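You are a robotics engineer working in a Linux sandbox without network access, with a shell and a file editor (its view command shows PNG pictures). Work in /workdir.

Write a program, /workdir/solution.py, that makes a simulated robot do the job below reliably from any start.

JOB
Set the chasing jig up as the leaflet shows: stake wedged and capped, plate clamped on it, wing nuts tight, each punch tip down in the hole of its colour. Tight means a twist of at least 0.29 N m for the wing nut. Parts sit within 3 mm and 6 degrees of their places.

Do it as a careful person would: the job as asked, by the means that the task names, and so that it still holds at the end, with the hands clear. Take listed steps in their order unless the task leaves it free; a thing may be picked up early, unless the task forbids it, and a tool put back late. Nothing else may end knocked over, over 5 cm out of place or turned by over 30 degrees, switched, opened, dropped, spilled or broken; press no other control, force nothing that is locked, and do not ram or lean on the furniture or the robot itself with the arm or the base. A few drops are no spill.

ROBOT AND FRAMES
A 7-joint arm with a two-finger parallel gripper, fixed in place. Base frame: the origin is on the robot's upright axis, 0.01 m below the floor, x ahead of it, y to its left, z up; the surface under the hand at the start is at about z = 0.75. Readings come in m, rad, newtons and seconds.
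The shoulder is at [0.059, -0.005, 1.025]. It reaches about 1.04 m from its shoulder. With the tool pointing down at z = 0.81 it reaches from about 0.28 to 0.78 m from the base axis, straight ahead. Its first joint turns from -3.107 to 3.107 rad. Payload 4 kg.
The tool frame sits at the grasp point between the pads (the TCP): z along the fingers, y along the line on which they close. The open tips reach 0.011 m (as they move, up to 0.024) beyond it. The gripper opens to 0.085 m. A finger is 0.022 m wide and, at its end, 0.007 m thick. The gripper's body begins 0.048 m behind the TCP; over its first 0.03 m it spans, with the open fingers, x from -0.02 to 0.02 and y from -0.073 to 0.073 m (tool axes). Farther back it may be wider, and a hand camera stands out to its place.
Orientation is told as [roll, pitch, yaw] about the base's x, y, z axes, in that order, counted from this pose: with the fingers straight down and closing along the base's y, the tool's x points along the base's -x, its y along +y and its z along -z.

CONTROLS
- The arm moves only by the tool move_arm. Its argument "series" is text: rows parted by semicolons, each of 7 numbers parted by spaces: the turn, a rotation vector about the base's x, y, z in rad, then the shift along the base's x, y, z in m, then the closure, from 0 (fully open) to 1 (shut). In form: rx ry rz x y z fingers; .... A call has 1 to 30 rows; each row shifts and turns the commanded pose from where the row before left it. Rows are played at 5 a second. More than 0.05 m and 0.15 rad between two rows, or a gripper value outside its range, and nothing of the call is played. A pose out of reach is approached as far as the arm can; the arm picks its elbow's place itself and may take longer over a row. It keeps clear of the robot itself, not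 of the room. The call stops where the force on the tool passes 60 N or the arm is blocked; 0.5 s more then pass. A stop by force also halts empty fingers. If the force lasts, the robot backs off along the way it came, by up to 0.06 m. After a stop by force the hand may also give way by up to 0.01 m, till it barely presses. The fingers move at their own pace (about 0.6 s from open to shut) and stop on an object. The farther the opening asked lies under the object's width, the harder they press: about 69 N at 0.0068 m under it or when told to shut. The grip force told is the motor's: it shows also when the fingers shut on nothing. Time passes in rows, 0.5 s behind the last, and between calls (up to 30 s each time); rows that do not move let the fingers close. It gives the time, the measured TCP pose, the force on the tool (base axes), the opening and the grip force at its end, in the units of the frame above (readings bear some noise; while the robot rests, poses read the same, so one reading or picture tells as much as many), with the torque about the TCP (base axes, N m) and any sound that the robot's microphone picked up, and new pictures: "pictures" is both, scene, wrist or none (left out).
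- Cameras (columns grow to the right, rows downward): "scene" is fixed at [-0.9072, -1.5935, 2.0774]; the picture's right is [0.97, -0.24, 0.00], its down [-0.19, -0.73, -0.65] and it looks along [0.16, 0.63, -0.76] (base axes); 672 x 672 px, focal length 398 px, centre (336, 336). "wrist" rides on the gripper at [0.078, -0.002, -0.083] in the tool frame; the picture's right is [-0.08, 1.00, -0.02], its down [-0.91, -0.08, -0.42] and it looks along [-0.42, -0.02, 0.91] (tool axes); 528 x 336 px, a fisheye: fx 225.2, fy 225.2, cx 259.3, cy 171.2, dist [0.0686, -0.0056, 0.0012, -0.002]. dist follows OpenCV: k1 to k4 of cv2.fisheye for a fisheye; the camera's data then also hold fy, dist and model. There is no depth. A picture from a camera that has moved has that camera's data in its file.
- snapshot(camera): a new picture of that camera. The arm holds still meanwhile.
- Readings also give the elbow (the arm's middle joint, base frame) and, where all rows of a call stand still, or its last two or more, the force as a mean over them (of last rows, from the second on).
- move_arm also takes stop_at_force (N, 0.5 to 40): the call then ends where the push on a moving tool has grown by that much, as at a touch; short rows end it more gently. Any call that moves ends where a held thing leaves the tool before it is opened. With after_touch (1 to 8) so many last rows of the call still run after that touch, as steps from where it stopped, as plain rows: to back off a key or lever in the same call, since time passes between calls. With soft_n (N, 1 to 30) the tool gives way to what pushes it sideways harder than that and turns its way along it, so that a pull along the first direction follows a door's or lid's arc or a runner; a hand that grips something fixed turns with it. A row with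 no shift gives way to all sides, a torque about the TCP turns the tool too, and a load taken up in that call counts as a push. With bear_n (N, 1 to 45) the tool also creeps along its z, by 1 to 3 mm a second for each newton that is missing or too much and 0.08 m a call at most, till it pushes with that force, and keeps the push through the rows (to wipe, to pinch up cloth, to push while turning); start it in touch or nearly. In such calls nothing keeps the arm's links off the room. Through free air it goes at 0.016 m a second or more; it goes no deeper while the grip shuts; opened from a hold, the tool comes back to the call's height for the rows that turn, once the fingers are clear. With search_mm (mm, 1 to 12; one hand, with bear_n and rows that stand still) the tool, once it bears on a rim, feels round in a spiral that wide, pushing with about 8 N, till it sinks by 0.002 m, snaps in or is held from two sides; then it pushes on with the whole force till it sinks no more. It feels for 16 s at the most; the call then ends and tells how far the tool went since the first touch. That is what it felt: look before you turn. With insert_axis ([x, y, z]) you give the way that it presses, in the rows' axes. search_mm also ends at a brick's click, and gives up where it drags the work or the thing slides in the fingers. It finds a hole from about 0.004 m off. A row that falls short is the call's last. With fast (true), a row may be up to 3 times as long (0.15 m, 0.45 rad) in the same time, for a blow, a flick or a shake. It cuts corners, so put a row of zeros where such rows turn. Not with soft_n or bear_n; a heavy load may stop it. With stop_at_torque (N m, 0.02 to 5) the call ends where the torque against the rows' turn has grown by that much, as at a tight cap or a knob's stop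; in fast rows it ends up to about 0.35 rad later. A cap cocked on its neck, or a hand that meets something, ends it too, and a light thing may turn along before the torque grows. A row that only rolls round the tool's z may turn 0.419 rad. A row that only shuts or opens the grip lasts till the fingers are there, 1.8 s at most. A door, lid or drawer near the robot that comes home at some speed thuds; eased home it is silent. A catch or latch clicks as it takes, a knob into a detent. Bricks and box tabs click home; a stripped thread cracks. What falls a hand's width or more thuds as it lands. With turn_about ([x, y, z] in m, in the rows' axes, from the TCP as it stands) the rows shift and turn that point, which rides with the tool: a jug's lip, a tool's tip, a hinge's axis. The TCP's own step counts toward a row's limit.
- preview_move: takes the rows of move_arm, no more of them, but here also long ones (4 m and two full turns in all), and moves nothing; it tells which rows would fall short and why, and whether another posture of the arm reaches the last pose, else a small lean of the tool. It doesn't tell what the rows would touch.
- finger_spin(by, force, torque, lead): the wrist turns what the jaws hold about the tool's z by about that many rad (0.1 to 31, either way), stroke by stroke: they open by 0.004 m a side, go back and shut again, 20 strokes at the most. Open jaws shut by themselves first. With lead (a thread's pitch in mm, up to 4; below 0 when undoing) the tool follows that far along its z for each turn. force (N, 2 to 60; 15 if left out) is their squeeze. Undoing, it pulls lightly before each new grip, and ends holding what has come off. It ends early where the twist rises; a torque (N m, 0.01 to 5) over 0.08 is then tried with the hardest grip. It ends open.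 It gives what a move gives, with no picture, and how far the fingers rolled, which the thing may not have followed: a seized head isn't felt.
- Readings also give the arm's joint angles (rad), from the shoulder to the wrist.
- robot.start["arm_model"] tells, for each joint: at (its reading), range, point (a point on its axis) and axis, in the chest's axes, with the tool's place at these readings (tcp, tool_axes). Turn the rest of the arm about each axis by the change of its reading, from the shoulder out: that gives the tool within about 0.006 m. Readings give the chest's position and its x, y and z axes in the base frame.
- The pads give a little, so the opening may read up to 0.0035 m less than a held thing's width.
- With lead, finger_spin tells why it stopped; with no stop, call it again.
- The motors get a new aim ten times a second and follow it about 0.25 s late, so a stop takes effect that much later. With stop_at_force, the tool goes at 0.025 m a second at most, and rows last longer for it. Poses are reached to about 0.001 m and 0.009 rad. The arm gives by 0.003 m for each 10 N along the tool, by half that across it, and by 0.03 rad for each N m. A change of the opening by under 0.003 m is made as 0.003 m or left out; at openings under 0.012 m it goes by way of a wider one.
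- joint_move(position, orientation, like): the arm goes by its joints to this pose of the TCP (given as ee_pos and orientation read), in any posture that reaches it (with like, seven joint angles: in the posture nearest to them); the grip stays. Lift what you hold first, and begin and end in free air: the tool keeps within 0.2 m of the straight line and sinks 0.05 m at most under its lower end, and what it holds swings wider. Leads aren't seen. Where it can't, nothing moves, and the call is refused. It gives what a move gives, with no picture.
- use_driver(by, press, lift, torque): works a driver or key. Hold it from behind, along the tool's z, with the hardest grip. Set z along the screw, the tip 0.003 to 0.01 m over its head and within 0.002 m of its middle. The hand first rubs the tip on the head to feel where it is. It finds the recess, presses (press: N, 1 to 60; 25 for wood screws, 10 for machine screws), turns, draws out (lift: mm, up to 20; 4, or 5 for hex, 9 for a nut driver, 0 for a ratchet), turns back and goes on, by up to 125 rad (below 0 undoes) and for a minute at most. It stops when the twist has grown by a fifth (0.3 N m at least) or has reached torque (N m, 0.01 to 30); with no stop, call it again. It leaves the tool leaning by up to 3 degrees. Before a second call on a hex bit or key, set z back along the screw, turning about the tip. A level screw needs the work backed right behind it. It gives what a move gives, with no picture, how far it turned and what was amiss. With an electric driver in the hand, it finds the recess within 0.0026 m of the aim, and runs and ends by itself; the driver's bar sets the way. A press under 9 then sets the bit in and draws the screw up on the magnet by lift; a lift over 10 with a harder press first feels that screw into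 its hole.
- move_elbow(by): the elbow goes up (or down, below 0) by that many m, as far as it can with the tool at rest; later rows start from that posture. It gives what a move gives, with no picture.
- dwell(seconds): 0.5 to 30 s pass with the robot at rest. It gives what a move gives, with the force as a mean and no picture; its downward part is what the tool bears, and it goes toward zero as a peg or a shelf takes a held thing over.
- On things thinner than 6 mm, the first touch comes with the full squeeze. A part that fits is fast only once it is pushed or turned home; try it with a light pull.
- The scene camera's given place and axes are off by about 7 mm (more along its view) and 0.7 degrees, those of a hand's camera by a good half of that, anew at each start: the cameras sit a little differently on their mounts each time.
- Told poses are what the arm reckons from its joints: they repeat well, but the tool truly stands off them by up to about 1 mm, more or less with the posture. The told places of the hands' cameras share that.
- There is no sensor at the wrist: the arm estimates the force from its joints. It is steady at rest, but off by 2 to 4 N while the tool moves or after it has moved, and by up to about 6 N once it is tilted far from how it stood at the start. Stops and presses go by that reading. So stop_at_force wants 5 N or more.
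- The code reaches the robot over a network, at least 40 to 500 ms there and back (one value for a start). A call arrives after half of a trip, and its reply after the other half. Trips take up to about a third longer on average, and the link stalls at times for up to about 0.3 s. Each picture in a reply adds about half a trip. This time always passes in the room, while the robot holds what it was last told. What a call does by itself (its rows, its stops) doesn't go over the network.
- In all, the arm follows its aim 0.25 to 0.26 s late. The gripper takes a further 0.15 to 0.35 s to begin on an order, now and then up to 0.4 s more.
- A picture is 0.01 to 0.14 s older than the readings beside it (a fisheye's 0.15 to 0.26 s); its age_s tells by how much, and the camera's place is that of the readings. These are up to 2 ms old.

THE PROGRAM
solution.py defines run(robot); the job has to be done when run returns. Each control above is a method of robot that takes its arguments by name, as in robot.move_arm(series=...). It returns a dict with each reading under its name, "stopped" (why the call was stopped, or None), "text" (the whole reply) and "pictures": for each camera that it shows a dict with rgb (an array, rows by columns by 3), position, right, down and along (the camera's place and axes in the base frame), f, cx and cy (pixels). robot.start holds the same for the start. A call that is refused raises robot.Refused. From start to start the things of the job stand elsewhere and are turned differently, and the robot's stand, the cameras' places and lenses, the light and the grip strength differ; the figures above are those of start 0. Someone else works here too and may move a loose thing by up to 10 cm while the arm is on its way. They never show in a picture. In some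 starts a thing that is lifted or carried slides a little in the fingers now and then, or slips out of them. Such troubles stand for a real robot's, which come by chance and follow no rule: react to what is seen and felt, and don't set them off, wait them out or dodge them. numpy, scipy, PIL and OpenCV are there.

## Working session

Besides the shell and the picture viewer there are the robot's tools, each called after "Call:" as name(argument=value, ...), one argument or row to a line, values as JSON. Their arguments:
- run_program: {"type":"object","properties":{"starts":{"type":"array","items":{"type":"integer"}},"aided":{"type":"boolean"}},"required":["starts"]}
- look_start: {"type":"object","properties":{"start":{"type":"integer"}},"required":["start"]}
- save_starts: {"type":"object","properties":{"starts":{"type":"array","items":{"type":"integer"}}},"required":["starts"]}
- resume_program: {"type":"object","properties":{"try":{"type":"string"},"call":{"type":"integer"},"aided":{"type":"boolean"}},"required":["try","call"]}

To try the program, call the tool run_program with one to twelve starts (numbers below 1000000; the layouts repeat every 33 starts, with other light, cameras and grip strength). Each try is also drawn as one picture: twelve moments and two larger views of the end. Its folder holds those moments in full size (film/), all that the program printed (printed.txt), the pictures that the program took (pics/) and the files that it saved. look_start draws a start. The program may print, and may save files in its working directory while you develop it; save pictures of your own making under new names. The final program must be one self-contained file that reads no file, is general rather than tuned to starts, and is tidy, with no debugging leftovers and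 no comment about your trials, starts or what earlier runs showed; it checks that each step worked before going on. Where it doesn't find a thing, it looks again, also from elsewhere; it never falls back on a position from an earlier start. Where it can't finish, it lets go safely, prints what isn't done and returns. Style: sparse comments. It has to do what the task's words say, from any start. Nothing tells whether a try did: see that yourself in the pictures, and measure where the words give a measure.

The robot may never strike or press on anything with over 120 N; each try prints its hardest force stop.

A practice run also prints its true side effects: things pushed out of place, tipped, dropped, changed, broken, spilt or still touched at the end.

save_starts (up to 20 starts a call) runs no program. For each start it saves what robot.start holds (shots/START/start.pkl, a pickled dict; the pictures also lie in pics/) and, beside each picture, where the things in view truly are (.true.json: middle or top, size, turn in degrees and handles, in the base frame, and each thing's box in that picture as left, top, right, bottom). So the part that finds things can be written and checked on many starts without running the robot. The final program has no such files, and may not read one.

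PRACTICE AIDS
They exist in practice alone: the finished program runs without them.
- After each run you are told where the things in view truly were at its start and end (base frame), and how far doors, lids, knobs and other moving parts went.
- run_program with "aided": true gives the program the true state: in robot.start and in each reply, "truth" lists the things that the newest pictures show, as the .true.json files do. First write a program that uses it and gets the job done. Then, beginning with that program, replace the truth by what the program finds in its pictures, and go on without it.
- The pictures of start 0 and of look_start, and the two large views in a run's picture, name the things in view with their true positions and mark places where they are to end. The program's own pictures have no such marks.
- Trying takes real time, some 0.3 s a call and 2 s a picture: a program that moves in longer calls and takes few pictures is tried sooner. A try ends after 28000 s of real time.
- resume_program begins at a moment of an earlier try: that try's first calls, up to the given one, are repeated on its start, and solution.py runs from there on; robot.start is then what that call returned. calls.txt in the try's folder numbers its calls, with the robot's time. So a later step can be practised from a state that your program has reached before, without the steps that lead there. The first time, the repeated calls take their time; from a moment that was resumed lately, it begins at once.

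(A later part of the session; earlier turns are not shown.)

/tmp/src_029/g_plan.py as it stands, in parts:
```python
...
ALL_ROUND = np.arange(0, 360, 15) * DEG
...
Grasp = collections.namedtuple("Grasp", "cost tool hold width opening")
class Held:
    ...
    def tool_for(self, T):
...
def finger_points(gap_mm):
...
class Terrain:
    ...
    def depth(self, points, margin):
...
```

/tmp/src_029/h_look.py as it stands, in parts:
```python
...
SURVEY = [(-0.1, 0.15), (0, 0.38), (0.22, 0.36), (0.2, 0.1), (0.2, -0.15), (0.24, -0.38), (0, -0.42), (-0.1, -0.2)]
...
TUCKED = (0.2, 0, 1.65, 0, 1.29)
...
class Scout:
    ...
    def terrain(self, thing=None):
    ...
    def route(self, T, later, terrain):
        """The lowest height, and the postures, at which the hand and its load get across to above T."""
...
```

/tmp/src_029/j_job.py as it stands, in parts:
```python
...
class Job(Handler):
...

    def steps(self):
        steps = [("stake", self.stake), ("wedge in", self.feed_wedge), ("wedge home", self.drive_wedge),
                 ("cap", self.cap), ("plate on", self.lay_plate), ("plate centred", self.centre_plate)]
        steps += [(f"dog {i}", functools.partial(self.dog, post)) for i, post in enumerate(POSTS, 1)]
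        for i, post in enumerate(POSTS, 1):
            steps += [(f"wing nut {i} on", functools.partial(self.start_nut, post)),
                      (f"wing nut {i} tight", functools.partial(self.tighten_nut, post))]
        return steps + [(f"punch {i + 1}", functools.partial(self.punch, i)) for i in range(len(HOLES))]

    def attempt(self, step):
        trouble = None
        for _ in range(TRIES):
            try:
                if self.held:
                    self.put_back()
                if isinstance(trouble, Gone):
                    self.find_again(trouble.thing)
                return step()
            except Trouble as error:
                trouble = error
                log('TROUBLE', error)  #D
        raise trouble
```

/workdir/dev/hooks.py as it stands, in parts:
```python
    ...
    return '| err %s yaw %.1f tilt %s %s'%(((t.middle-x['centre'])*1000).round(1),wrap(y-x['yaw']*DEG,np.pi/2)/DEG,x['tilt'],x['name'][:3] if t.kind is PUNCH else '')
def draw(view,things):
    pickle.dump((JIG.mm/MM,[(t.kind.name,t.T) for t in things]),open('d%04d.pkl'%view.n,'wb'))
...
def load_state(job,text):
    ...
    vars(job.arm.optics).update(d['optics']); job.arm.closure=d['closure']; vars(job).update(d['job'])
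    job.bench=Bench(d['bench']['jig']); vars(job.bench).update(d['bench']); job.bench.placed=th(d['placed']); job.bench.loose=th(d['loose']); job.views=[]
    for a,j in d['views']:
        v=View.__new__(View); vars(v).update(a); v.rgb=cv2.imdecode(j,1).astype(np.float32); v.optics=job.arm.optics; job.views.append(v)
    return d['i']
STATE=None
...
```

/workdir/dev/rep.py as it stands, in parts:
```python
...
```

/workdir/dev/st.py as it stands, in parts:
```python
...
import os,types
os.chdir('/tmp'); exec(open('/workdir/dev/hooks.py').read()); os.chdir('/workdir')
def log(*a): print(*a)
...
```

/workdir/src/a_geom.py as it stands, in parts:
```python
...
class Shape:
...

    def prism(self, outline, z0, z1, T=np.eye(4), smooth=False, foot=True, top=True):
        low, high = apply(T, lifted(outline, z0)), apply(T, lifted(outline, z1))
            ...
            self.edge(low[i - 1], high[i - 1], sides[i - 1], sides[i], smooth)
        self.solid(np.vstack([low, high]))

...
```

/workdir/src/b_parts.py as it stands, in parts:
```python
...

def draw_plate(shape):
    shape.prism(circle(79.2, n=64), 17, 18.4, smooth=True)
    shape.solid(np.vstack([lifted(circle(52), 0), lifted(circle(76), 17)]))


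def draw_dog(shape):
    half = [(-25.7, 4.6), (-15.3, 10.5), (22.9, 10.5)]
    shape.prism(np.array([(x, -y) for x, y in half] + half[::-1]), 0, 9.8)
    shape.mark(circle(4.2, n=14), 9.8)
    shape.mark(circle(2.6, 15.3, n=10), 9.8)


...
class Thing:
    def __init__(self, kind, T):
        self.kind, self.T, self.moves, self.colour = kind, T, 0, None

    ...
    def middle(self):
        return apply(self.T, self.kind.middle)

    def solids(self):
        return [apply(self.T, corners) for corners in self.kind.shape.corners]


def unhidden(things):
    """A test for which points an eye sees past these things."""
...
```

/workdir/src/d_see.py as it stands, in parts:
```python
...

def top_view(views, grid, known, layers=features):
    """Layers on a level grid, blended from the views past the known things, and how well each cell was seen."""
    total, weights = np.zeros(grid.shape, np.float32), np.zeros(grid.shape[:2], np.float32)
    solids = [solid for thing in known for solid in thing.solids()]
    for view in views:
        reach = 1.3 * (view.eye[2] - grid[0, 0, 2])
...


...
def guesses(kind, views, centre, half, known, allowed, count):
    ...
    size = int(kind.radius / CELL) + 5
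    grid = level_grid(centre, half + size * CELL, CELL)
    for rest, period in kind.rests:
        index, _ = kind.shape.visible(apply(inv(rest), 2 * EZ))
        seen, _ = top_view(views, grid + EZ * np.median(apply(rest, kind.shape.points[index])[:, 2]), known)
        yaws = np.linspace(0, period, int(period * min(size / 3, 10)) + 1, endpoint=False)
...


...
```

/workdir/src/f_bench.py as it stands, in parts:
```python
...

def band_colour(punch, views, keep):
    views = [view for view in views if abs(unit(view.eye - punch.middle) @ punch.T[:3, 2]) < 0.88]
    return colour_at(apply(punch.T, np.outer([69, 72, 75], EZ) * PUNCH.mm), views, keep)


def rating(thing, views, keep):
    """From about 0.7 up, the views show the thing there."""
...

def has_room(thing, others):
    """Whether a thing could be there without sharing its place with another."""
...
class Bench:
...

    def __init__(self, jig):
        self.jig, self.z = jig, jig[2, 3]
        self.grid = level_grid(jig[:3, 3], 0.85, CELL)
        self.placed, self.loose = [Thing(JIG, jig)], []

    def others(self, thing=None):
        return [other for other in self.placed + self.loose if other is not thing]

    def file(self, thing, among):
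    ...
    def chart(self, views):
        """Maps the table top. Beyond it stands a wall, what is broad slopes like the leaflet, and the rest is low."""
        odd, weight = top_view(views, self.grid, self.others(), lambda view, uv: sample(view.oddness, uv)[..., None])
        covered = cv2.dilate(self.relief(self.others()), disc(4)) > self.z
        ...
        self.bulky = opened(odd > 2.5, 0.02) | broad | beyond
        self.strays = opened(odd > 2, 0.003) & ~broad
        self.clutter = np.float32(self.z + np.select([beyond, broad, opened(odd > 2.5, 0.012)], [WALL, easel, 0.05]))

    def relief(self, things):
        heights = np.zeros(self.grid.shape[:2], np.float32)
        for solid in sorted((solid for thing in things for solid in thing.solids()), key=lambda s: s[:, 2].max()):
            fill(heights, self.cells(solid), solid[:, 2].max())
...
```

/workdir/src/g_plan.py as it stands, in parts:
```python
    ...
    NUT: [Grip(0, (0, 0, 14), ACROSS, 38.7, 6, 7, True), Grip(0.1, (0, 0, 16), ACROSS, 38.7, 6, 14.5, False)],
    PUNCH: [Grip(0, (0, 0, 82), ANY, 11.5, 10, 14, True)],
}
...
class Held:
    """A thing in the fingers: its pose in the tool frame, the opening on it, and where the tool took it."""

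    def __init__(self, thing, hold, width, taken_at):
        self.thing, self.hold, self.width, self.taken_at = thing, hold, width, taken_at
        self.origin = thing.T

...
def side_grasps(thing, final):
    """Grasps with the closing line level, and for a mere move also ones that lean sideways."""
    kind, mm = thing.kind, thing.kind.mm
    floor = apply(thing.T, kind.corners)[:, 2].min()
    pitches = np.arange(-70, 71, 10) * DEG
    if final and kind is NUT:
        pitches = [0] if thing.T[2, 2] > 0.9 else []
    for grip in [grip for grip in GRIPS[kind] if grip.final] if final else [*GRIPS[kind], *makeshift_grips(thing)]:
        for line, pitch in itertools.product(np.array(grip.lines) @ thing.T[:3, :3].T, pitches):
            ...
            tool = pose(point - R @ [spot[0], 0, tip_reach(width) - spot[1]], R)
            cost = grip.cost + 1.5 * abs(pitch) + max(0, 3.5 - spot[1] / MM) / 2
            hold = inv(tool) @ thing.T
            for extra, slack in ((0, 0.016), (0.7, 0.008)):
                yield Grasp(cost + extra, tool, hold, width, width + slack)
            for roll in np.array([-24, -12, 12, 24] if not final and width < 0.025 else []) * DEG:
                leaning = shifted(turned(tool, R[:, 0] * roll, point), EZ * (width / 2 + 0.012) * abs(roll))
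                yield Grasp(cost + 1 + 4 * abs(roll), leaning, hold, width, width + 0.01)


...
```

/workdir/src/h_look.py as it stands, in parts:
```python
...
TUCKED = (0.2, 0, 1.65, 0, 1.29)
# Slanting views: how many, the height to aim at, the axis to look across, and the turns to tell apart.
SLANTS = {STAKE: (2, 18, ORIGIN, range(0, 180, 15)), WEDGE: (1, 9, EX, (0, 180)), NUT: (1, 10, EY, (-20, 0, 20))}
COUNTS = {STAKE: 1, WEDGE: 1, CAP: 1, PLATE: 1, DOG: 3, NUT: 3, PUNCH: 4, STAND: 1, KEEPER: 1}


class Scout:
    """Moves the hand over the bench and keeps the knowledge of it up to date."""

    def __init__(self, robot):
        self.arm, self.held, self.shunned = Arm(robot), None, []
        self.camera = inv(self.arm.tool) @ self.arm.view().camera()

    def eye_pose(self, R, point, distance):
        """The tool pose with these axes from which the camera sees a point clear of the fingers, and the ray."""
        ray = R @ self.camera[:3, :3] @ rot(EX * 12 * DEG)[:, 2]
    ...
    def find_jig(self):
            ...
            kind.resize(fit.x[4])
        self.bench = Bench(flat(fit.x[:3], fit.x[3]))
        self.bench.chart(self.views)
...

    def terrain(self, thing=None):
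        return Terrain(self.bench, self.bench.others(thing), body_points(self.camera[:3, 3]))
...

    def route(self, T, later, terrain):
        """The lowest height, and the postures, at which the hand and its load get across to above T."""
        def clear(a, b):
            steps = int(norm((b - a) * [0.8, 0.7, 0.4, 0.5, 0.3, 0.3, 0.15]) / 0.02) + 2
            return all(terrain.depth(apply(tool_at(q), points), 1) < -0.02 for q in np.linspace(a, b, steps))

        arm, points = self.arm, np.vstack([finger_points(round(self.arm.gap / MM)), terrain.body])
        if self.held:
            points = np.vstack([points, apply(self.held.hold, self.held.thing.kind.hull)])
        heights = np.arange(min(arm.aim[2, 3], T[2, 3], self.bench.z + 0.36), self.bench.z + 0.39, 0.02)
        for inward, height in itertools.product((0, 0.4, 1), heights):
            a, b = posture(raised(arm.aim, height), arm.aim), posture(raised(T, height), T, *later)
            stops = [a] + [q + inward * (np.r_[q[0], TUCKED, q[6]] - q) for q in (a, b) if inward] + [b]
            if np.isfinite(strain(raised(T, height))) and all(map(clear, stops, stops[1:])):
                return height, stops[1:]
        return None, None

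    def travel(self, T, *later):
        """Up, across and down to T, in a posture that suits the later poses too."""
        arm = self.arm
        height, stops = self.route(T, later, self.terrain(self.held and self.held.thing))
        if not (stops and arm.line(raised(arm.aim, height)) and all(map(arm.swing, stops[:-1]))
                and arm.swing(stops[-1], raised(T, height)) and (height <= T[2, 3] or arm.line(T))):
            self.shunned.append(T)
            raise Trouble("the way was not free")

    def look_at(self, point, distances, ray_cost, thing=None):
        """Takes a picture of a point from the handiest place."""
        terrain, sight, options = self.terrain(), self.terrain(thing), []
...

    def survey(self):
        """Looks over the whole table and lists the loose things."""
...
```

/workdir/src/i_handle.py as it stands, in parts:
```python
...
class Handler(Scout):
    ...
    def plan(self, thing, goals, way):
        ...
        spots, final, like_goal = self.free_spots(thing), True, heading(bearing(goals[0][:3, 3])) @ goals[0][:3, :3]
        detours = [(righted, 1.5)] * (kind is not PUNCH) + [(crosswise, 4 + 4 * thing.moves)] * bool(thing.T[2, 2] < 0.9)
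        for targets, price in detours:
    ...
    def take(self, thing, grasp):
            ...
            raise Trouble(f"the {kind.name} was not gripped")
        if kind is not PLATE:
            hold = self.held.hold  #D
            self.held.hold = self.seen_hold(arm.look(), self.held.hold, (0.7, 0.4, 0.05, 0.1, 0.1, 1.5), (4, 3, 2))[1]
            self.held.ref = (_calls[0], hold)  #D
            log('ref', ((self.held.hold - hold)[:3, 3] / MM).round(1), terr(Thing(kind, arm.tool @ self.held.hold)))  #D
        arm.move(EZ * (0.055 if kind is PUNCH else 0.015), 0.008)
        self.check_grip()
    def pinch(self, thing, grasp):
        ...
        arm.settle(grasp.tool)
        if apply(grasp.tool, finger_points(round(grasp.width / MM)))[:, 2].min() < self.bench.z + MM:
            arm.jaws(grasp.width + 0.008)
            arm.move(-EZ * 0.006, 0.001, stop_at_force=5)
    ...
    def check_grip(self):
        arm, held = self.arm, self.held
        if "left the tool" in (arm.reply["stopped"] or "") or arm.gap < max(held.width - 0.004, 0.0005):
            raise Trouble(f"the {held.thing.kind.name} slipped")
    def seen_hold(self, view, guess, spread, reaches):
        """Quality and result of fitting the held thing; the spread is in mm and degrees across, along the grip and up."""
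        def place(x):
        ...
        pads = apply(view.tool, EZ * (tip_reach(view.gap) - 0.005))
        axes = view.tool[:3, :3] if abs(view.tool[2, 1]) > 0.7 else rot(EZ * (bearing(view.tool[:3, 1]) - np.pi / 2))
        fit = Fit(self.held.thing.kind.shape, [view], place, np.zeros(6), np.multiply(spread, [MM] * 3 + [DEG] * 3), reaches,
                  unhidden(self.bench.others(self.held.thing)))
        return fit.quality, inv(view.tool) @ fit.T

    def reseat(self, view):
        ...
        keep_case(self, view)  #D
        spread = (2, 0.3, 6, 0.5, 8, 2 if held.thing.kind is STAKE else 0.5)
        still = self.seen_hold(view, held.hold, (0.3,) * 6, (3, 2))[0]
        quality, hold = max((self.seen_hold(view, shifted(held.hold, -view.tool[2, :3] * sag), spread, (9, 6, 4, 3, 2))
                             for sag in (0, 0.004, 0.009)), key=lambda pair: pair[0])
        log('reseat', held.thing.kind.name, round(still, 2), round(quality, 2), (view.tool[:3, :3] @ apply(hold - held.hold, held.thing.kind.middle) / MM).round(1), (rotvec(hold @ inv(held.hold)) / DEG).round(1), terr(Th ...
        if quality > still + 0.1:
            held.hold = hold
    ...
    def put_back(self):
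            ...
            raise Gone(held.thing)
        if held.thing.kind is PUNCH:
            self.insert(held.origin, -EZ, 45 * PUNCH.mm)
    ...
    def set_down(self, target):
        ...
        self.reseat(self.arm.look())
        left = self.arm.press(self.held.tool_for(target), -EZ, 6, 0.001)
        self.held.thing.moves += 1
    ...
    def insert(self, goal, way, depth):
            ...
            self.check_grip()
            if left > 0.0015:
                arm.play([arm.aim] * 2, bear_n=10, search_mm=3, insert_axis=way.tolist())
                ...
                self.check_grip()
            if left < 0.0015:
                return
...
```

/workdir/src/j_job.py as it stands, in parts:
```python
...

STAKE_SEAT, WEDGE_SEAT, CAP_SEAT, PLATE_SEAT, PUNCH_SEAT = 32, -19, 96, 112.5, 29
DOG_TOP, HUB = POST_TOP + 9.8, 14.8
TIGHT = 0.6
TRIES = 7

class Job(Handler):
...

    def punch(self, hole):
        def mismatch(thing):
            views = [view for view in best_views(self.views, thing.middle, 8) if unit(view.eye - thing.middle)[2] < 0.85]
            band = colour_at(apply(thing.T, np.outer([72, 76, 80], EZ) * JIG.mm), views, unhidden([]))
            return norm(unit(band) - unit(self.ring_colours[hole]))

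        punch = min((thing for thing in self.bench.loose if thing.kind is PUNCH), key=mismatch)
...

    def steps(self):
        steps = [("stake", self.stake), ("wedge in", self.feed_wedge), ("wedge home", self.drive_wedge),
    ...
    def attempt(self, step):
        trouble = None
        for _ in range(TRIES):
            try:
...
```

```bash
cd /workdir && cat > /tmp/ed.py <<'E'
exec(open('/workdir/dev/rep.py').read())
rep('d_see.py','''def top_view(views, grid, known, layers=features):
    """Layers on a level grid, blended from the views past the known things, and how well each cell was seen."""''',
'''def top_view(views, grid, solids, layers=features):
    """Layers on a level grid, blended from the views past some solids, and how well each cell was seen."""''',
'''    solids = [solid for thing in known for solid in thing.solids()]
''','',
'''    grid = level_grid(centre, half + size * CELL, CELL)
''','''    grid, solids = level_grid(centre, half + size * CELL, CELL), solids_of(known, centre[2] + MM)
''','[:, 2]), known)','[:, 2]), solids)')
cut('b_parts.py','''
    def solids(self)''','def unhidden','''

def solids_of(things, level=0.0):
    """The corners of those solids of some things that reach above a level."""
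    solids = [apply(thing.T, corners) for thing in things for corners in thing.kind.shape.corners]
    return [solid for solid in solids if solid[:, 2].max() > level]


''')
cut('b_parts.py','def draw_plate','def draw_dog','''def draw_plate(shape):
    shape.prism(circle(79.2, n=64), 17, 18.4, smooth=True, hollow=True)
    floor, rim = circle(51, n=12), circle(78, n=12)
    shape.solid(np.vstack([lifted(floor, z) for z in (0, 1.4)]))
    for i in range(12):
        shape.solid(np.vstack([lifted(ring[[i - 1, i]], z + dz) for ring, z in ((floor, 0), (rim, 17)) for dz in (0, 1.3)]))


''')
rep('a_geom.py','foot=True, top=True):','foot=True, top=True, hollow=False):','''        self.solid(np.vstack([low, high]))''','''        if not hollow:
            self.solid(np.vstack([low, high]))''')
cut('f_bench.py','def band_colour','def rating','''def band_colour(punch, views, keep):
    points = apply(punch.T, np.outer([68, 71, 74], EZ) * PUNCH.mm)
    return colour_at(points, [view for view in views if abs(unit(view.eye - points[2]) @ punch.T[:3, 2]) < 0.92], keep)


''')
rep('f_bench.py','top_view(views, self.grid, self.others(), lambda view, uv: sample(view.oddness, uv)[..., None])',
 'top_view(views, self.grid, solids_of(self.others()), lambda view, uv: sample(view.oddness, uv)[..., None])',
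 'sorted((solid for thing in things for solid in thing.solids()), key=lambda s: s[:, 2].max())','sorted(solids_of(things), key=lambda solid: solid[:, 2].max())',
'''    def __init__(self, jig):''','''    def __init__(self, jig, views):''',
'''[Thing(JIG, jig)], []
''','''[Thing(JIG, jig)], []
        rings = [apply(jig, lifted(circle(10.5, x, y, 8), RACK_TOP) * JIG.mm) for x, y in HOLES]
        self.ring_colours = unit(np.array([colour_at(ring, views, unhidden(self.placed)) for ring in rings]))
        self.chart(views)
''')
cut('f_bench.py','    def has_room(',None,'''    def hole_for(self, punch, views):
        """The number of the hole whose ring has the colour of a punch's band; None where no band shows."""
        colour = band_colour(punch, views, unhidden(self.others(punch)))
        return np.argmax(self.ring_colours @ colour) if norm(colour) > 0.45 else None

    def find(self, kind, views, centre, half, area, count, known):
        """Ratings and things of a kind that may lie in an area near a point."""
        return [refined(kind, [T], best_views(views, apply(T, kind.middle)), unhidden(known))
                for T in guesses(kind, views, centre, half, known, functools.partial(self.at, area), count)]

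    def locate(self, thing, views, reach):
        """Looks for a thing on every level patch near its last place; gives whether it was found."""
        known, found = self.others(thing), []
        relief, near = np.maximum(self.relief(known), self.z), norm(self.grid[..., :2] - thing.middle[:2]) < reach
        for z in np.unique(relief[near]):
            area = (relief == z) & near
            if (opened(relief == z, 0.014) & near).any():
                found += [(score + 0.2 * (z > self.z + MM), seen)
                          for score, seen in self.find(thing.kind, views, np.r_[thing.middle[:2], z], reach, area, 3, known)]
        for score, seen in sorted(found, key=lambda pair: -pair[0]):
            log('locate', thing.kind.name, reach, round(score, 2), describe(seen), round((seen.middle[2] - self.z) / MM), terr(seen))  #D
            if score < 0.72:
                break
            if has_room(seen, known):
                thing.T = seen.T
                return True
        return False

    def take_stock(self, views):
        """Finds the things that are still on the table, the large ones first."""
        self.loose, left = [], {kind: kind.count - sum(thing.kind is kind for thing in self.placed) for kind in KINDS}
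        for group in ((PLATE, STAND, KEEPER), (CAP, STAKE), (WEDGE, DOG, NUT), (PUNCH,)):
            self.chart(views)
            area = cv2.dilate(self.table, np.ones((121, 121))) if PLATE in group else self.table
            area = (area > 0) & (self.relief(self.others()) < self.z) & ~(self.bulky & (NUT in group or PUNCH in group))
            found = [pair for kind in group if left[kind] > 0
                     for pair in self.find(kind, views, self.jig[:3, 3], 0.7, area, left[kind] + 4, self.others())]
            for score, thing in sorted(found, key=lambda pair: -pair[0]):
                if score > 0.6 and left[thing.kind] > 0 and has_room(thing, self.others()):
                    left[thing.kind] -= 1
                    self.loose.append(thing)
                    thing.score = score  #D
                    if thing.kind is STAND:
                        self.loose += [Thing(PUNCH, thing.T @ pose(np.array([x, 0, 6]) * STAND.mm)) for x in SLOTS]
            for punch in (thing for thing in self.loose if thing.kind is PUNCH and thing.hole is None):
                punch.hole = self.hole_for(punch, best_views(views, punch.middle, 8))
                left[PUNCH] -= punch.hole is not None
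        self.chart(views)
''')
rep('b_parts.py','self.colour = kind','self.hole = kind')
rep('f_bench.py','''        self.strays = opened(odd > 2, 0.003) & ~broad
''','')
cut('h_look.py','# Slanting views','class Scout','''# Slanting views: how many, the height to aim at, the axis to look across, and the turns to tell apart.
SLANTS = {STAKE: (2, 18, ORIGIN, range(0, 180, 15)), WEDGE: (1, 9, EX, (0, 180)), NUT: (1, 10, EY, ()), PUNCH: (0, 77, ORIGIN, ())}


def lookalikes(thing):
    """The poses that look much like a thing's own from above."""
    kind, T = thing.kind, thing.T
    if upright(T):
        return [turned(T, EZ * turn * DEG, thing.middle) for turn in SLANTS[kind][3]]
    spot = flat(np.r_[thing.middle[:2], apply(T, kind.corners)[:, 2].min()], bearing(T[:3, 2]))
    return [spot @ rest for rest, _ in kind.rests[1:]]


''')
cut('h_look.py','        self.bench = Bench(','    def terrain','''        self.bench = Bench(flat(fit.x[:3], fit.x[3]), self.views)

''')
cut('h_look.py','    def route(','    def look_at(','''    def route(self, T, later, terrain):
        """The lowest way across for the hand and its load: a pose above the present one, postures, and a pose above T."""
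        def clear(a, b):
            steps = int(norm((b - a) * [0.8, 0.7, 0.4, 0.5, 0.3, 0.3, 0.15]) / 0.02) + 2
            return all(terrain.depth(apply(tool_at(q), points), 1) < -0.02 for q in np.linspace(a, b, steps))

        arm, points = self.arm, np.vstack([finger_points(round(self.arm.gap / MM)), terrain.body])
        if self.held:
            points = np.vstack([points, apply(self.held.hold, self.held.thing.kind.hull)])
        heights = np.arange(min(arm.aim[2, 3], T[2, 3], self.bench.z + 0.36), self.bench.z + 0.39, 0.02)
        for inward, height in itertools.product((0, 0.4, 1), heights):
            A, B = above(arm.aim, height), above(T, height)
            a, b = posture(A, arm.aim), posture(B, T, *later)
            stops = [a] + [q + inward * (np.r_[q[0], TUCKED, q[6]] - q) for q in (a, b) if inward] + [b]
            if all(map(clear, stops, stops[1:])):
                return A, stops[1:], B
        return None, None, None

    def travel(self, T, *later):
        """Up, across and down to T, in a posture that suits the later poses too."""
        arm = self.arm
        A, stops, B = self.route(T, later, self.terrain(self.held and self.held.thing))
        if not (stops and arm.line(A) and all(map(arm.swing, stops[:-1])) and arm.swing(stops[-1], B) and (B is T or arm.line(T))):
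            log('no way', bool(stops), arm.reply['stopped'])  #D
            self.shunned.append(T)
            raise Trouble("the way was not free")

''')
cut('h_look.py','    def survey(',None,'''    def look_aslant(self, thing, earlier=()):
        def cost(ray):
            seen_before = any(unit(ray[:2]) @ unit((thing.middle - view.eye)[:2]) > 0.85 for view in earlier)
            return 8 * (ray[2] + 0.6) ** 2 + 4 * seen_before + 2 * (ray @ thing.T[:3, :3] @ crosswise) ** 2

        _, height, crosswise, _ = SLANTS[thing.kind]
        return self.look_at(apply(thing.T, EZ * height * thing.kind.mm), (0.17, 0.21, 0.26), cost, thing)

    def survey(self):
        """Looks over the whole table and lists the loose things."""
        bench, views = self.bench, []
        self.arm.jaws(OPEN)
        for x, y in SURVEY:
            with contextlib.suppress(Trouble):
                views.append(self.look_down(apply(bench.jig, [x, y, 0]), (0.33, 0.29, 0.4, 0.46)))
                bench.chart(self.views + views)
        self.shunned += [view.tool for view in views]
        self.views = views
        bench.take_stock(views)
        log('stock', [(t.kind.name, t.hole if t.kind is PUNCH else round(t.score, 2)) for t in bench.loose])  #D

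    def inspect(self, thing):
        """Finds a loose thing's exact pose from close by; what the view from above leaves open, slanting ones tell."""
        kind, keep = thing.kind, unhidden(self.bench.others(thing))
        if kind is PUNCH and upright(thing.T):
            return self.inspect_punch(thing, keep)
        views = [self.look_down(thing.middle, (0.24, 0.28) if kind is PLATE else (0.18, 0.22, 0.27), thing)]
        if not self.bench.locate(thing, views, 0.04):
            raise Gone(thing)
        if kind in SLANTS and lookalikes(thing):
            for _ in range(SLANTS[kind][0]):
                views.append(self.look_aslant(thing, views[1:]))
            thing.T = refined(kind, lookalikes(thing), views, keep)[1].T
            log('  slant', describe(thing), terr(thing))  #D

    def inspect_punch(self, punch, keep):
        view = self.look_aslant(punch)
        score, seen = refined(PUNCH, [punch.T], [view], keep)
        log('punch', round(score, 2), self.bench.hole_for(punch, [view]), terr(seen))  #D
        punch.T = seen.T
        if score < 0.55 or self.bench.hole_for(punch, [view]) != punch.hole:
            self.survey()
            raise Trouble("the punch is not where it was")

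    def find_again(self, thing):
        """Looks for a thing round the place where it last was, and then over the whole table."""
        centre, views = np.r_[thing.middle[:2], self.bench.z], []
        self.arm.jaws(OPEN)
        for x, y in [(0, 0), *circle(0.045, n=3)]:
            with contextlib.suppress(Trouble):
                views.append(self.look_down(centre + [x, y, 0], (0.27, 0.32, 0.38)))
            if self.bench.locate(thing, views, 0.16):
                return
        self.survey()
''')
rep('g_plan.py','''    """A thing in the fingers: its pose in the tool frame, the opening on it, and where the tool took it."""''',
'''    """A thing in the fingers: its pose in the tool frame, the opening on it, where it was taken and how it looked."""''',
'self.origin = thing.T','self.origin, self.shape = thing.T, thing.kind.shape',
'11.5, 10, 14, True','11.5, 10, 25, True',
'''    if final and kind is NUT:
        pitches = [0] if thing.T[2, 2] > 0.9 else []
''','''    if final and kind is not PUNCH:
        pitches = [] if not upright(thing.T) else [0] if kind is NUT else pitches
''',
'max(0, 3.5 - spot[1] / MM) / 2\n','max(0, 3.5 - spot[1] / MM) / 2 + 50 * sink\n',
'''            for roll in np.array([-24, -12, 12, 24] if not final and width < 0.025 else []) * DEG:
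                leaning = shifted(turned(tool, R[:, 0] * roll, point), EZ * (width / 2 + 0.012) * abs(roll))
                yield Grasp(cost + 1 + 4 * abs(roll), leaning, hold, width, width + 0.01)
''','''            for roll in np.array([-16, -7, 7, 16] if kind in (WEDGE, DOG) and not final else []) * DEG:
                if (width + 0.011) * abs(roll) < spot[1] + MM:
                    leaning = shifted(turned(tool, R[:, 0] * roll, point), EZ * (width / 2 + 0.009) * abs(roll))
                    yield Grasp(cost + 1.5 + 4 * abs(roll), leaning, hold, width, width + 0.008)
''')
rep('i_handle.py','[(crosswise, 4 + 4 * thing.moves)] * bool(thing.T[2, 2] < 0.9)','[(crosswise, 6 + 4 * thing.moves)] * (not upright(thing.T))',
'''        if kind is not PLATE:
            hold = self.held.hold  #D
            self.held.hold = self.seen_hold(arm.look(), self.held.hold, (0.7, 0.4, 0.05, 0.1, 0.1, 1.5), (4, 3, 2))[1]
''','''        if kind is not PLATE:
            held, view = self.held, arm.look()
            hold = self.held.hold  #D
            held.hold = self.seen_hold(view, held.hold, (0.7, 0.4, 0.05, 0.1, 0.1, 1.5), (4, 3, 2))[1]
            held.shape = imprint(kind.shape, view.tool @ held.hold, view)
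''',
'''        if apply(grasp.tool, finger_points(round(grasp.width / MM)))[:, 2].min() < self.bench.z + MM:
''','''        lowest = apply(grasp.tool, finger_points(round(grasp.width / MM)))[:, 2].min()
        if thing.kind is NUT and lowest < thing.floor + 1.5 * MM:
''',
'''        """Quality and result of fitting''','''        """Merit and result of fitting''',
'''        fit = Fit(self.held.thing.kind.shape, [view], place, np.zeros(6), np.multiply(spread, [MM] * 3 + [DEG] * 3), reaches,
                  unhidden(self.bench.others(self.held.thing)))
        return fit.quality, inv(view.tool) @ fit.T
''','''        shape, keep = self.held.shape, unhidden(self.bench.others(self.held.thing))
        fit = Fit(shape, [view], place, np.zeros(6), np.multiply(spread, [MM] * 3 + [DEG] * 3), reaches, keep)
        return fit.quality + agreement(shape, fit.T, [view], keep)[0], inv(view.tool) @ fit.T
''',
'''        axes = view.tool[:3, :3] if abs(view.tool[2, 1]) > 0.7 else rot(''','''        axes = rot(''',
'''        spread = (2, 0.3, 6, 0.5, 8, 2 if held.thing.kind is STAKE else 0.5)
        still = self.seen_hold(view, held.hold, (0.3,) * 6, (3, 2))[0]
        quality, hold = max((self.seen_hold(view, shifted(held.hold, -view.tool[2, :3] * sag), spread, (9, 6, 4, 3, 2))
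                             for sag in (0, 0.004, 0.009)), key=lambda pair: pair[0])
''','''        still = self.seen_hold(view, held.hold, (0.5,) * 6, (3, 2))[0]
        sagged = [shifted(held.hold, -view.tool[2, :3] * sag) for sag in (0, 0.003, 0.006, 0.009)]
        merit, hold = max((self.seen_hold(view, guess, (1, 0.3, 3, 0.3, 4, 0.3), (8, 6, 4, 3, 2)) for guess in sagged),
                          key=lambda pair: pair[0])
''','round(quality, 2), (view.tool','round(merit, 2), (view.tool','if quality > still + 0.1:','if merit > still + 0.3:',
'if held.thing.kind is PUNCH:','if held.thing.kind is PUNCH and upright(held.origin):',
'tool_for(target), -EZ, 6, 0.001)','tool_for(target), -EZ, 6, 0.003)',
'''        arm, held = self.arm, self.held
        self.carry(shifted(goal, -way''','''        arm, held, slack = self.arm, self.held, min(0.003, 0.4 * depth)
        self.carry(shifted(goal, -way''','if left > 0.0015:','if left > slack:','if left < 0.0015:','if left < slack:')
rep('b_parts.py','''        return apply(self.T, self.kind.middle)
''','''        return apply(self.T, self.kind.middle)

    @property
    def floor(self):
        return apply(self.T, self.kind.corners)[:, 2].min()
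''')
rep('g_plan.py','''    kind, mm = thing.kind, thing.kind.mm
    floor = apply(thing.T, kind.corners)[:, 2].min()
''','''    kind, mm, floor = thing.kind, thing.kind.mm, thing.floor
''')
rep('h_look.py','apply(T, kind.corners)[:, 2].min()]','thing.floor]')
rep('j_job.py','112.5, 29','112.5, BOARD_TOP','TRIES = 7','TRIES = 10','''        trouble = None
''','''        trouble, self.shunned = None, []
''')
cut('j_job.py','    def punch(self','    def steps','''    def punch(self, hole):
        goals = spun(self.seat(*HOLES[hole], PUNCH_SEAT), ALL_ROUND)
        punch = self.nearest([thing for thing in self.bench.loose if thing.hole == hole], PUNCH, goals[0])
        self.fit_thing(punch, goals, RACK_TOP - PUNCH_SEAT)

''')
s=open('/workdir/dev/hooks.py').read()
s=s.replace("def draw(view","def describe(t): return 'rest %d/%d'%(round(np.arccos(np.clip(t.T[2,2],-1,1))/DEG),0 if upright(t.T) else round(np.arctan2(t.T[2,1],-t.T[2,0])/DEG))\ndef draw(view")
open('/workdir/dev/hooks.py','w').write(s)
E
python3 /tmp/ed.py && dev/exp.sh dev/e8.py && cat > dev/stock.py <<'E'
exec(open('/workdir/dev/util.py').read())
def log(*a): pass
for r in SURVEYS[int(sys.argv[1])::2]:
    V,J,s=survey_run(r); TT=alltruth(V,int(r[3:])); t=time.time(); B=Bench(J,V)
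    B.take_stock(V[:9])
    print(r,round(time.time()-t),len(B.loose),[(x.kind.name,x.middle.round(3),round(x.score,2)) for x in B.loose if norm(nearest(TT,x.kind,x.middle)[1])>.004],
      ''.join(nearest(TT,PUNCH,p.middle)[0]['name'][0]+str(p.hole) for p in B.loose if p.kind is PUNCH),[round(x.score,2) for x in B.loose if x.kind in(PLATE,NUT)],flush=True)
    pickle.dump(dict(J=J,s=s,clutter=(B.clutter-B.z).astype(np.float16),table=B.table,loose=[(x.kind.name,x.T) for x in B.loose],cam=inv(V[0].tool)@V[0].camera()),open(f'dev/bench_{r[3:]}.pkl','wb'))
E
(python3 dev/stock.py 0 > /tmp/o0 2>&1 & python3 dev/stock.py 1 > /tmp/o1 2>&1; wait); cat /tmp/o0 /tmp/o1 | sed 's/np.float[0-9]*//g' | cut -c1-200; cat dev/mock.py
```

```text
13_0 31 16 [] b3y1g2r0 [(1.27), (0.92), (0.88), (0.87)]
14_2 32 16 [] y1g2r0b3 [(1.18), (1.02), (0.96), (0.86)]
14_7 32 16 [] y1r0b3g2 [(1.25), (0.87), (0.83), (0.78)]
14_11 31 16 [] g2y1r0b3 [(1.25), (0.9), (0.83), (0.81)]
14_18 31 16 [('keeper', array([0.759, 0.236, 0.764]), (1.27))] y1b3r0g2 [(1.16), (0.96), (0.91), (0.89)]
14_21 31 16 [] r0b3y1g2 [(1.28), (1.04), (0.82), (0.81)]
14_26 31 16 [] r0y1g2b3 [(1.23), (0.91), (0.9), (0.8)]
13_13 32 16 [] r0b3g2y1 [(1.21), (0.87), (0.73), (0.72)]
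14_6 32 16 [] r0y1g2b3 [(1.29), (0.9), (0.9), (0.86)]
14_8 32 16 [] b3r0y1g2 [(1.13), (0.92), (0.86), (0.82)]
14_16 31 16 [] r0b3g2y1 [(1.1), (0.97), (0.91), (0.76)]
14_19 30 16 [] r0b3y1g2 [(1.25), (0.89), (0.8), (0.79)]
14_24 33 16 [] y1b3g2r0 [(1.22), (0.96), (0.91), (0.64)]
14_27 31 16 [] g2r0b3y1 [(1.25), (1.0), (0.93), (0.76)]
# kinematic mock: replays stored pictures only for crash tests of the planners
exec(open('/workdir/dev/util.py').read())
def bench_of(n):
    d=pickle.load(open(f'/workdir/dev/bench_{n}.pkl','rb'))
    for k in KINDS: k.resize(d['s'])
    B=Bench(d['J']); B.clutter=np.float32(B.z+d['clutter']); B.table=d['table']; B.walls=d['clutter']>.3
    B.loose=[Thing([k for k in KINDS if k.name==n][0],T) for n,T in d['loose']]
    return B,d['cam']
```

```bash
cd /workdir && cat > /tmp/ed.py <<'E'
exec(open('/workdir/dev/rep.py').read())
rep('dev/hooks.py',"job.bench=Bench(d['bench']['jig']);","job.bench=Bench.__new__(Bench); job.bench.grid=level_grid(d['bench']['jig'][:3,3],0.85,CELL);",
"    return d['i']","""    if 'ring_colours' in d['job']:
        job.bench.ring_colours=unit(np.array(d['job']['ring_colours']))
        for t in job.bench.loose:
            if t.kind is PUNCH: t.hole=job.bench.hole_for(t,job.views)
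    return d['i']""")
rep('dev/mock.py',"B=Bench(d['J']);","B=Bench.__new__(Bench); B.jig=d['J']; B.z=B.jig[2,3]; B.grid=level_grid(B.jig[:3,3],0.85,CELL); B.placed=[Thing(JIG,B.jig)];")
E
python3 /tmp/ed.py; cat > /tmp/a.py <<'E'
exec(open('/workdir/dev/st.py').read())
import re
def V(j,n):
    v=loadview(j.dir+'/v%04d.pkl'%n); _truth[0]=v.truth; return v
out=[]
def log(*a): out.append(' '.join(map(str,a)))
for r,steps in (('29_1',(9,11,13)),('29_3',(9,11,13)),('29_7',(9,11,13))):
  txt=open(rundir(r)+'/log.txt').read()
  starts=[int(glob.glob(rundir(r)+'/state_%02d_*'%i)[0].split('_')[-1][:-4]) for i in steps]
  for m in re.finditer(r'\[(\d+)\] inspect wing nut.*\n(?:\[(\d+)\]   slant)?',txt):
    n=int(m[1]); j=job_at(r,steps[np.searchsorted(starts,n)-1]); v=V(j,n)
    c=v.on_level([259,125],j.bench.z); t=min((t for t in v.truth if 'nut' in t['name']),key=lambda t:norm(t['centre']-c))
    j.bench.loose=[x for x in j.bench.loose if x.kind is not NUT]; th=Thing(NUT,resting(NUT,np.eye(3),c)); j.bench.loose.append(th)
    out.clear(); t0=time.time(); ok=j.bench.locate(th,[v],.04); s=out[-1][21:] if out else ''
    if m[2] and ok and lookalikes(th):
        vs=[v,V(j,int(m[2]))]; sc=[refined(NUT,[T],vs,None) for T in lookalikes(th)]; b=max(sc,key=lambda p:p[0])[1]
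        s=s[:18]+' -> '+str([float(round(x[0],2)) for x in sc])+describe(b)+terr(b)
    print(r,n,s)
j=job_at('29_5',0); th=[t for t in j.bench.loose if t.kind is STAKE][0]; T0=th.T
for f in sorted(glob.glob(j.dir+'/v*.pkl'))[16:21]:
    th.T=T0; out.clear(); t0=time.time(); j.bench.locate(th,[V(j,int(f[-8:-4]))],.16); print(out,time.time()-t0)
E
python3 /tmp/a.py | sed -E 's/ +/ /g'
```

```text
29_1 243 0.83 rest 90/0 7 | -> [0.86, 0.69, 0.85, 0.79]rest 90/-1| err [-0.2 -0.4 -0. ] yaw 0.8 tilt 90 
29_1 264 1.02 rest 90/-17 7 -> [0.9, 0.66, 0.99, 0.71]rest 90/-16| err [-0.9 -0.5 -0. ] yaw 0.4 tilt 90 
29_1 270 0.96 rest 90/-17 7 -> [0.85, 0.63, 0.98, 0.68]rest 90/-17| err [-0.8 -0.6 -0. ] yaw -0.3 tilt 90 
29_1 284 0.9 rest 121/0 7 | err [-1.4 -0.1 -0.7] yaw -0.7 tilt 121 
29_1 289 0.96 rest 121/0 7 -> [0.63, 0.62, 0.59, 0.9]rest 121/0| err [-1. -0. -0.7] yaw -1.0 tilt 121 
29_1 311 0.96 rest 0/0 10 | err [-0.7 -0.2 -0.6] yaw -0.9 tilt 0 
29_1 316 1.05 rest 121/0 7 -> [0.97, 0.81, 0.84, 0.73]rest 90/0| err [-1.4 -0.1 -0. ] yaw -1.1 tilt 90 
29_1 336 1.02 rest 0/0 10 | err [-0.1 0. -0.6] yaw -1.2 tilt 0 
29_1 341 1.06 rest 0/0 10 | err [ 0.2 -0. -0.6] yaw -0.1 tilt 0 
29_1 451 1.06 rest 0/0 10 | err [-1.1 0.1 -0.6] yaw -0.2 tilt 0 
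29_1 554 1.13 rest 90/0 7 | -> [1.09, 0.91, 0.97, 0.82]rest 90/-1| err [-0.2 -0.1 -0. ] yaw -0.1 tilt 90 
29_1 573 0.89 rest 90/-17 7 -> [0.8, 0.58, 0.96, 0.66]rest 90/-17| err [-1.4 -1.3 -0. ] yaw 0.4 tilt 90 
29_1 587 1.13 rest 121/0 7 | err [-0.5 -0. -0.7] yaw -0.6 tilt 121 
29_1 592 1.15 rest 121/0 7 -> [0.76, 0.74, 0.75, 1.03]rest 121/0| err [-0.8 -0.2 -0.7] yaw -0.6 tilt 121 
29_1 612 1.11 rest 121/0 7 | err [-0.5 -0.4 -0.7] yaw 0.0 tilt 121 
29_1 617 1.11 rest 121/0 7 -> [0.8, 0.71, 0.76, 1.01]rest 121/0| err [-0.6 -0.4 -0.7] yaw -0.1 tilt 121 
29_1 637 1.13 rest 121/0 7 -> [0.75, 0.7, 0.73, 1.03]rest 121/0| err [-0.7 -0.8 -0.8] yaw -0.1 tilt 121 
29_1 657 1.03 rest 121/0 7 -> [0.63, 0.67, 0.62, 0.99]rest 121/0| err [-0.4 0. -0.7] yaw -0.2 tilt 121 
29_1 676 1.12 rest 121/0 7 -> [0.72, 0.69, 0.77, 1.04]rest 121/0| err [-0.9 0. -0.7] yaw 0.3 tilt 121 
29_1 696 1.02 rest 121/0 7 -> [0.6, 0.64, 0.61, 0.95]rest 121/0| err [-0.3 -0.2 -0.7] yaw -0.6 tilt 121 
29_1 716 1.12 rest 121/0 7 -> [0.7, 0.69, 0.75, 1.03]rest 121/0| err [-0.8 -0.5 -0.8] yaw -0.7 tilt 121 
29_1 736 1.04 rest 121/0 7 -> [0.63, 0.64, 0.62, 0.97]rest 121/0| err [-1.1 -0.7 -0.7] yaw -0.3 tilt 121 
29_1 756 1.13 rest 121/0 7 -> [0.76, 0.69, 0.77, 1.05]rest 121/0| err [-1. -0.8 -0.7] yaw -0.1 tilt 121 
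29_1 776 1.02 rest 121/0 7 -> [0.62, 0.64, 0.62, 1.01]rest 121/0| err [-1. -0.6 -0.7] yaw -0.8 tilt 121 
29_1 797 1.01 rest 90/17 7 | err [-0.4 -1.2 -0. ] yaw -1.1 tilt 90 
29_1 802 1.0 rest 90/0 7 | -> [0.92, 1.03, 0.71, 0.69]rest 90/17| err [-0.6 -0.9 -0. ] yaw 0.5 tilt 90 
29_3 227 1.02 rest 121/0 7 -> [0.93, 0.8, 0.77, 0.78]rest 90/0| err [ 0.1 -0.6 -0.4] yaw 0.2 tilt 90 
29_3 248 1.06 rest 0/0 11 | err [ 0. -0.2 0.2] yaw 0.4 tilt 0 
29_3 253 1.05 rest 0/0 11 | err [ 0.1 -0. 0.2] yaw 0.5 tilt 0 
29_3 342 1.02 rest 90/0 8 | -> [0.95, 0.74, 0.82, 0.81]rest 90/0| err [-0.4 1. -0.4] yaw 0.0 tilt 90 
29_3 366 0.96 rest 90/17 8 -> [0.8, 1.0, 0.53, 0.59]rest 90/16| err [0.5 0.3 0.5] yaw -1.0 tilt 90 
29_3 391 0.88 rest 90/17 8 -> [0.73, 0.93, 0.52, 0.62]rest 90/17| err [-0.4 0.8 0.6] yaw -0.0 tilt 90 
29_3 415 0.9 rest 90/17 8 | -> [0.73, 0.94, 0.49, 0.6]rest 90/17| err [0.2 0.7 0.6] yaw -0.5 tilt 90 
29_3 437 0.97 rest 0/0 11 | err [ 0.4 -0.1 0.2] yaw -0.7 tilt 0 
29_3 529 0.97 rest 90/0 8 | -> [0.97, 0.85, 0.91, 0.68]rest 90/1| err [ 0.7 -0.1 -0.5] yaw 0.7 tilt 90 
29_3 551 1.06 rest 90/0 8 | -> [0.83, 1.07, 0.62, 0.75]rest 90/17| err [ 0.3 -0. 0.6] yaw 0.0 tilt 90 
29_3 563 1.03 rest 90/-17 8 | err [ 0.2 -0.5 0.6] yaw 2.2 tilt 90 
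29_3 568 1.1 rest 90/0 8 | -> [0.82, 1.06, 0.64, 0.72]rest 90/17| err [ 0.4 -0.5 0.6] yaw -0.1 tilt 90 
29_3 589 0.82 rest 90/17 8 -> [0.81, 0.93, 0.6, 0.62]rest 90/17| err [-0.1 0.9 0.6] yaw -0.7 tilt 90 
29_3 607 1.08 rest 90/17 8 -> [0.83, 0.99, 0.67, 0.73]rest 90/17| err [0.3 0.9 0.6] yaw -0.2 tilt 90 
29_3 628 1.05 rest 90/17 8 -> [0.91, 1.02, 0.65, 0.69]rest 90/16| err [0.3 0.3 0.6] yaw -0.1 tilt 90 
29_3 651 0.98 rest 0/0 11 | err [0.6 0.2 0.2] yaw -0.5 tilt 0 
29_7 377 0.94 rest 90/0 8 | -> [0.91, 0.93, 0.8, 0.82]rest 90/16| err [-0.1 -1.1 0.5] yaw -0.7 tilt 90 
29_7 397 1.12 rest 90/-17 8 -> [0.76, 0.67, 1.03, 0.67]rest 90/-16| err [0.4 0.5 0.5] yaw 1.5 tilt 90 
29_7 419 0.98 rest 90/16 8 -> [0.93, 0.8, 0.83, 0.82]rest 90/-1| err [ 0. -0.3 0.5] yaw -0.5 tilt 90 
29_7 441 1.06 rest 0/0 11 | err [ 0.2 -0.3 0.2] yaw -0.7 tilt 0 
29_7 554 1.07 rest 90/-17 8 -> [0.9, 0.7, 1.04, 0.67]rest 90/-17| err [0.8 0.4 0.5] yaw -1.6 tilt 90 
29_7 576 1.15 rest 90/0 8 | -> [0.94, 0.68, 1.05, 0.72]rest 90/-17| err [0.4 0.2 0.5] yaw 0.0 tilt 90 
29_7 600 0.97 rest 0/0 11 | err [-0.2 -0.3 0.2] yaw -1.3 tilt 0 
29_7 689 1.07 rest 90/0 8 | -> [1.06, 0.95, 0.92, 0.93]rest 90/0| err [-0.9 0.2 0.5] yaw 1.7 tilt 90 
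29_7 713 1.02 rest 0/0 11 | err [ 0.9 -0.5 0.2] yaw 0.0 tilt 0 
29_7 718 1.09 rest 0/0 11 | err [ 1.1 -0.5 0.2] yaw 0.4 tilt 0 
['locate stake 0.16 0.9 rest 74/0 20 | err [-0.8 -1.4 -1.1] yaw -1.2 tilt 75 '] 3.042478561401367
['locate stake 0.16 0.87 rest 74/0 20 | err [-1.2 -1. -1.1] yaw -1.2 tilt 75 '] 2.85929536819458
['locate stake 0.16 0.9 rest 74/0 20 | err [-0.7 -1.6 -1.1] yaw 1.2 tilt 75 '] 2.80631947517395
['locate stake 0.16 0.87 rest 76/90 21 | err [ 0.8 -1.3 -0.4] yaw 2.2 tilt 75 '] 2.946033239364624
['locate stake 0.16 0.87 rest 74/0 20 | err [-1.1 -1.2 -1.1] yaw 2.4 tilt 75 '] 2.8816182613372803
```

```bash
cd /workdir && cat > /tmp/ed.py <<'E'
exec(open('/workdir/dev/rep.py').read())
cut('j_job.py','    def steps(',None,'''    def steps(self):
        steps = [("find the jig", self.find_jig), ("find the parts", self.survey), ("set the stake", self.stake),
                 ("feed the wedge", self.feed_wedge), ("drive the wedge", self.drive_wedge), ("cap the stake", self.cap),
                 ("lay the plate", self.lay_plate), ("centre the plate", self.centre_plate)]
        steps += [(f"set dog {i}", functools.partial(self.dog, post)) for i, post in enumerate(POSTS, 1)]
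        for i, post in enumerate(POSTS, 1):
            steps += [(f"start wing nut {i}", functools.partial(self.start_nut, post)),
                      (f"tighten wing nut {i}", functools.partial(self.tighten_nut, post))]
        return steps + [(f"rack punch {i + 1}", functools.partial(self.punch, i)) for i in range(len(HOLES))]

    def attempt(self, step):
        """Does a step, and after a trouble puts things straight and does it again."""
        trouble, self.shunned = None, []
        for _ in range(TRIES):
            try:
                if self.held:
                    self.put_back()
                if isinstance(trouble, Gone):
                    self.find_again(trouble.thing)
                return step()
            except Trouble as error:
                trouble = error
                log('TROUBLE', error)  #D
        raise trouble

    def withdraw(self):
        """Sets down whatever is held, and lifts the hand clear."""
        arm = self.arm
        if self.held:
            with contextlib.suppress(Trouble):
                self.put_back()
        if self.held:
            arm.move(-EZ * (arm.tool[2, 3] - self.bench.z), stop_at_force=6)
            self.let_go()
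        arm.line(above(arm.aim, arm.aim[2, 3] + 0.14))


def run(robot):
    robot = Spy(robot)  #D
    job = Job(robot)
    steps = job.steps()
    steps = dev_begin(job, steps)  #D
    try:
        while steps:
            dev_step(job, steps)  #D
            job.attempt(steps[0][1])
            del steps[0]
        print("The chasing jig is set up.")
    except Exception as trouble:
        log(traceback.format_exc(-2))  #D
        print(f"Stopped because {trouble}. Not done: {', '.join(name for name, _ in steps)}.")
    job.withdraw()
    dev_end(job)  #D
''')
E
python3 /tmp/ed.py; cat >> dev/hooks.py <<'E'
LAST=99
def dev_begin(job,steps):
    return steps[:LAST][load_state(job,STATE) if STATE else 0:]
def dev_step(job,steps):
    i=[n for n,_ in job.steps()].index(steps[0][0])
    if i==1: log('jig',job.bench.jig[:3,3],yaw_of(job.bench.jig)/DEG,JIG.mm/MM)
    if i>1: save_state(job,i)
    log('=====',i,steps[0][0],'t',job.arm.reply['time'],'cpu',round(time.process_time()))
def dev_end(job):
    log('===== end t',job.arm.reply['time'])
    if _truth[0] and hasattr(job,'bench'):
        with contextlib.suppress(Trouble):
            job.arm.jaws(OPEN); job.look_down(apply(job.bench.jig,[0,-.03,.1]),(.3,))
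        for t in job.bench.placed[1:]: log('END',t.kind.name,terr(t))
E
cat > dev/exp.sh <<'E'
#!/bin/bash
# builds solution.py = library + dev hooks + experiment file(s)
cd /workdir; cat src/[a-y]_*.py dev/hooks.py "$@" > solution.py; python3 -m py_compile solution.py
E
cat > dev/final.sh <<'E'
#!/bin/bash
# builds the clean solution.py
cd /workdir; cat src/[a-y]_*.py | grep -v '#D$' > solution.py; python3 -m py_compile solution.py; wc -l solution.py
E
chmod +x dev/final.sh; dev/exp.sh; python3 -m pyflakes solution.py 2>&1 | head; (python3 dev/plantest.py 0 2 6 7 8 11 13 > /tmp/o0 2>&1 & python3 dev/plantest.py 16 18 19 21 24 26 27 > /tmp/o1 2>&1; wait); cat /tmp/o0 /tmp/o1 | cut -c1-220
```

```text
python3.13: No module named pyflakes
0 6 s: pla 3.8/48, win R4.2/20>55 0.0/0, win R2.8/20>55 0.0/0, win R2.8/20>55 0.0/0
2 8 s: pla 3.6/48, win R3.8/20>55 0.0/0, win R6.9/0>75 0.0/0, win R3.3/20>55 0.0/0
6 5 s: pla 3.6/48, win R3.5/30>50 0.0/0, win R7.0/0>75 0.1/0, win R2.6/20>55 0.0/0
7 8 s: pla 4.3/48, dog R3.3/0>0 0.2/0, win C1.6/0>0 R2.1/40>50 0.0/0, win R4.7/10>65 0.0/0, win R3.2/20>55 0.0/0
8 8 s: pla 3.5/48, win R3.9/30>50 0.0/0, win R3.0/30>50 0.0/0, win C0.5/0>0 R2.8/20>55 0.0/0
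11 8 s: pla 3.6/48, dog R2.3/10>10 0.2/0, win C3.0/0>0 R3.3/20>55 0.0/0, win R5.6/10>65 0.0/0, win R3.3/20>55 0.0/0
13 8 s: pla 3.5/48, win C3.7/0>0 R3.0/20>55 0.0/0, win R3.9/40>50 0.0/0, win R3.2/20>55 0.0/0
16 16 s: wed R6.8/19>10 0.3/0, pla 4.5/48, win C3.8/0>0 R3.9/20>55 0.0/0, win C1.9/0>0 R2.9/50>40 0.0/0, win C1.3/0>0 C0.6/0>0 C0.6/0>0
18 6 s: pla 3.7/48, win R4.4/20>55 0.0/0, win R3.0/30>50 0.0/0, win R2.5/20>55 0.0/0
19 15 s: pla 3.5/48, dog R1.9/0>0 0.3/0, win C2.1/0>0 C1.0/0>0 C1.0/0>0, win R2.8/20>55 0.0/0, win C2.7/0>0 R2.7/20>55 0.0/0
21 8 s: wed R6.1/40>40 R5.8/30>30 3.3/20, pla 3.6/48, win C1.7/0>0 R2.6/20>55 0.0/0, win R6.4/10>65 0.0/0, win R3.7/30>50 0.0/0
24 10 s: wed R4.5/20>20 0.3/0, pla 4.5/48, dog R2.9/0>0 0.2/0, win C2.9/0>0 R3.8/40>50 0.0/0, win R2.2/40>50 0.0/0, win R2.5/20>55 0.0/0
26 7 s: pla 3.5/48, win C3.5/0>0 R2.4/50>40 0.0/0, win R3.2/40>50 0.0/0, win C1.9/20>20 R2.7/50>40 0.0/0
27 4 s: pla 4.0/48, win R4.2/40>50 0.0/0, win R2.6/50>40 0.0/0, win R4.9/20>55 0.0/0
```

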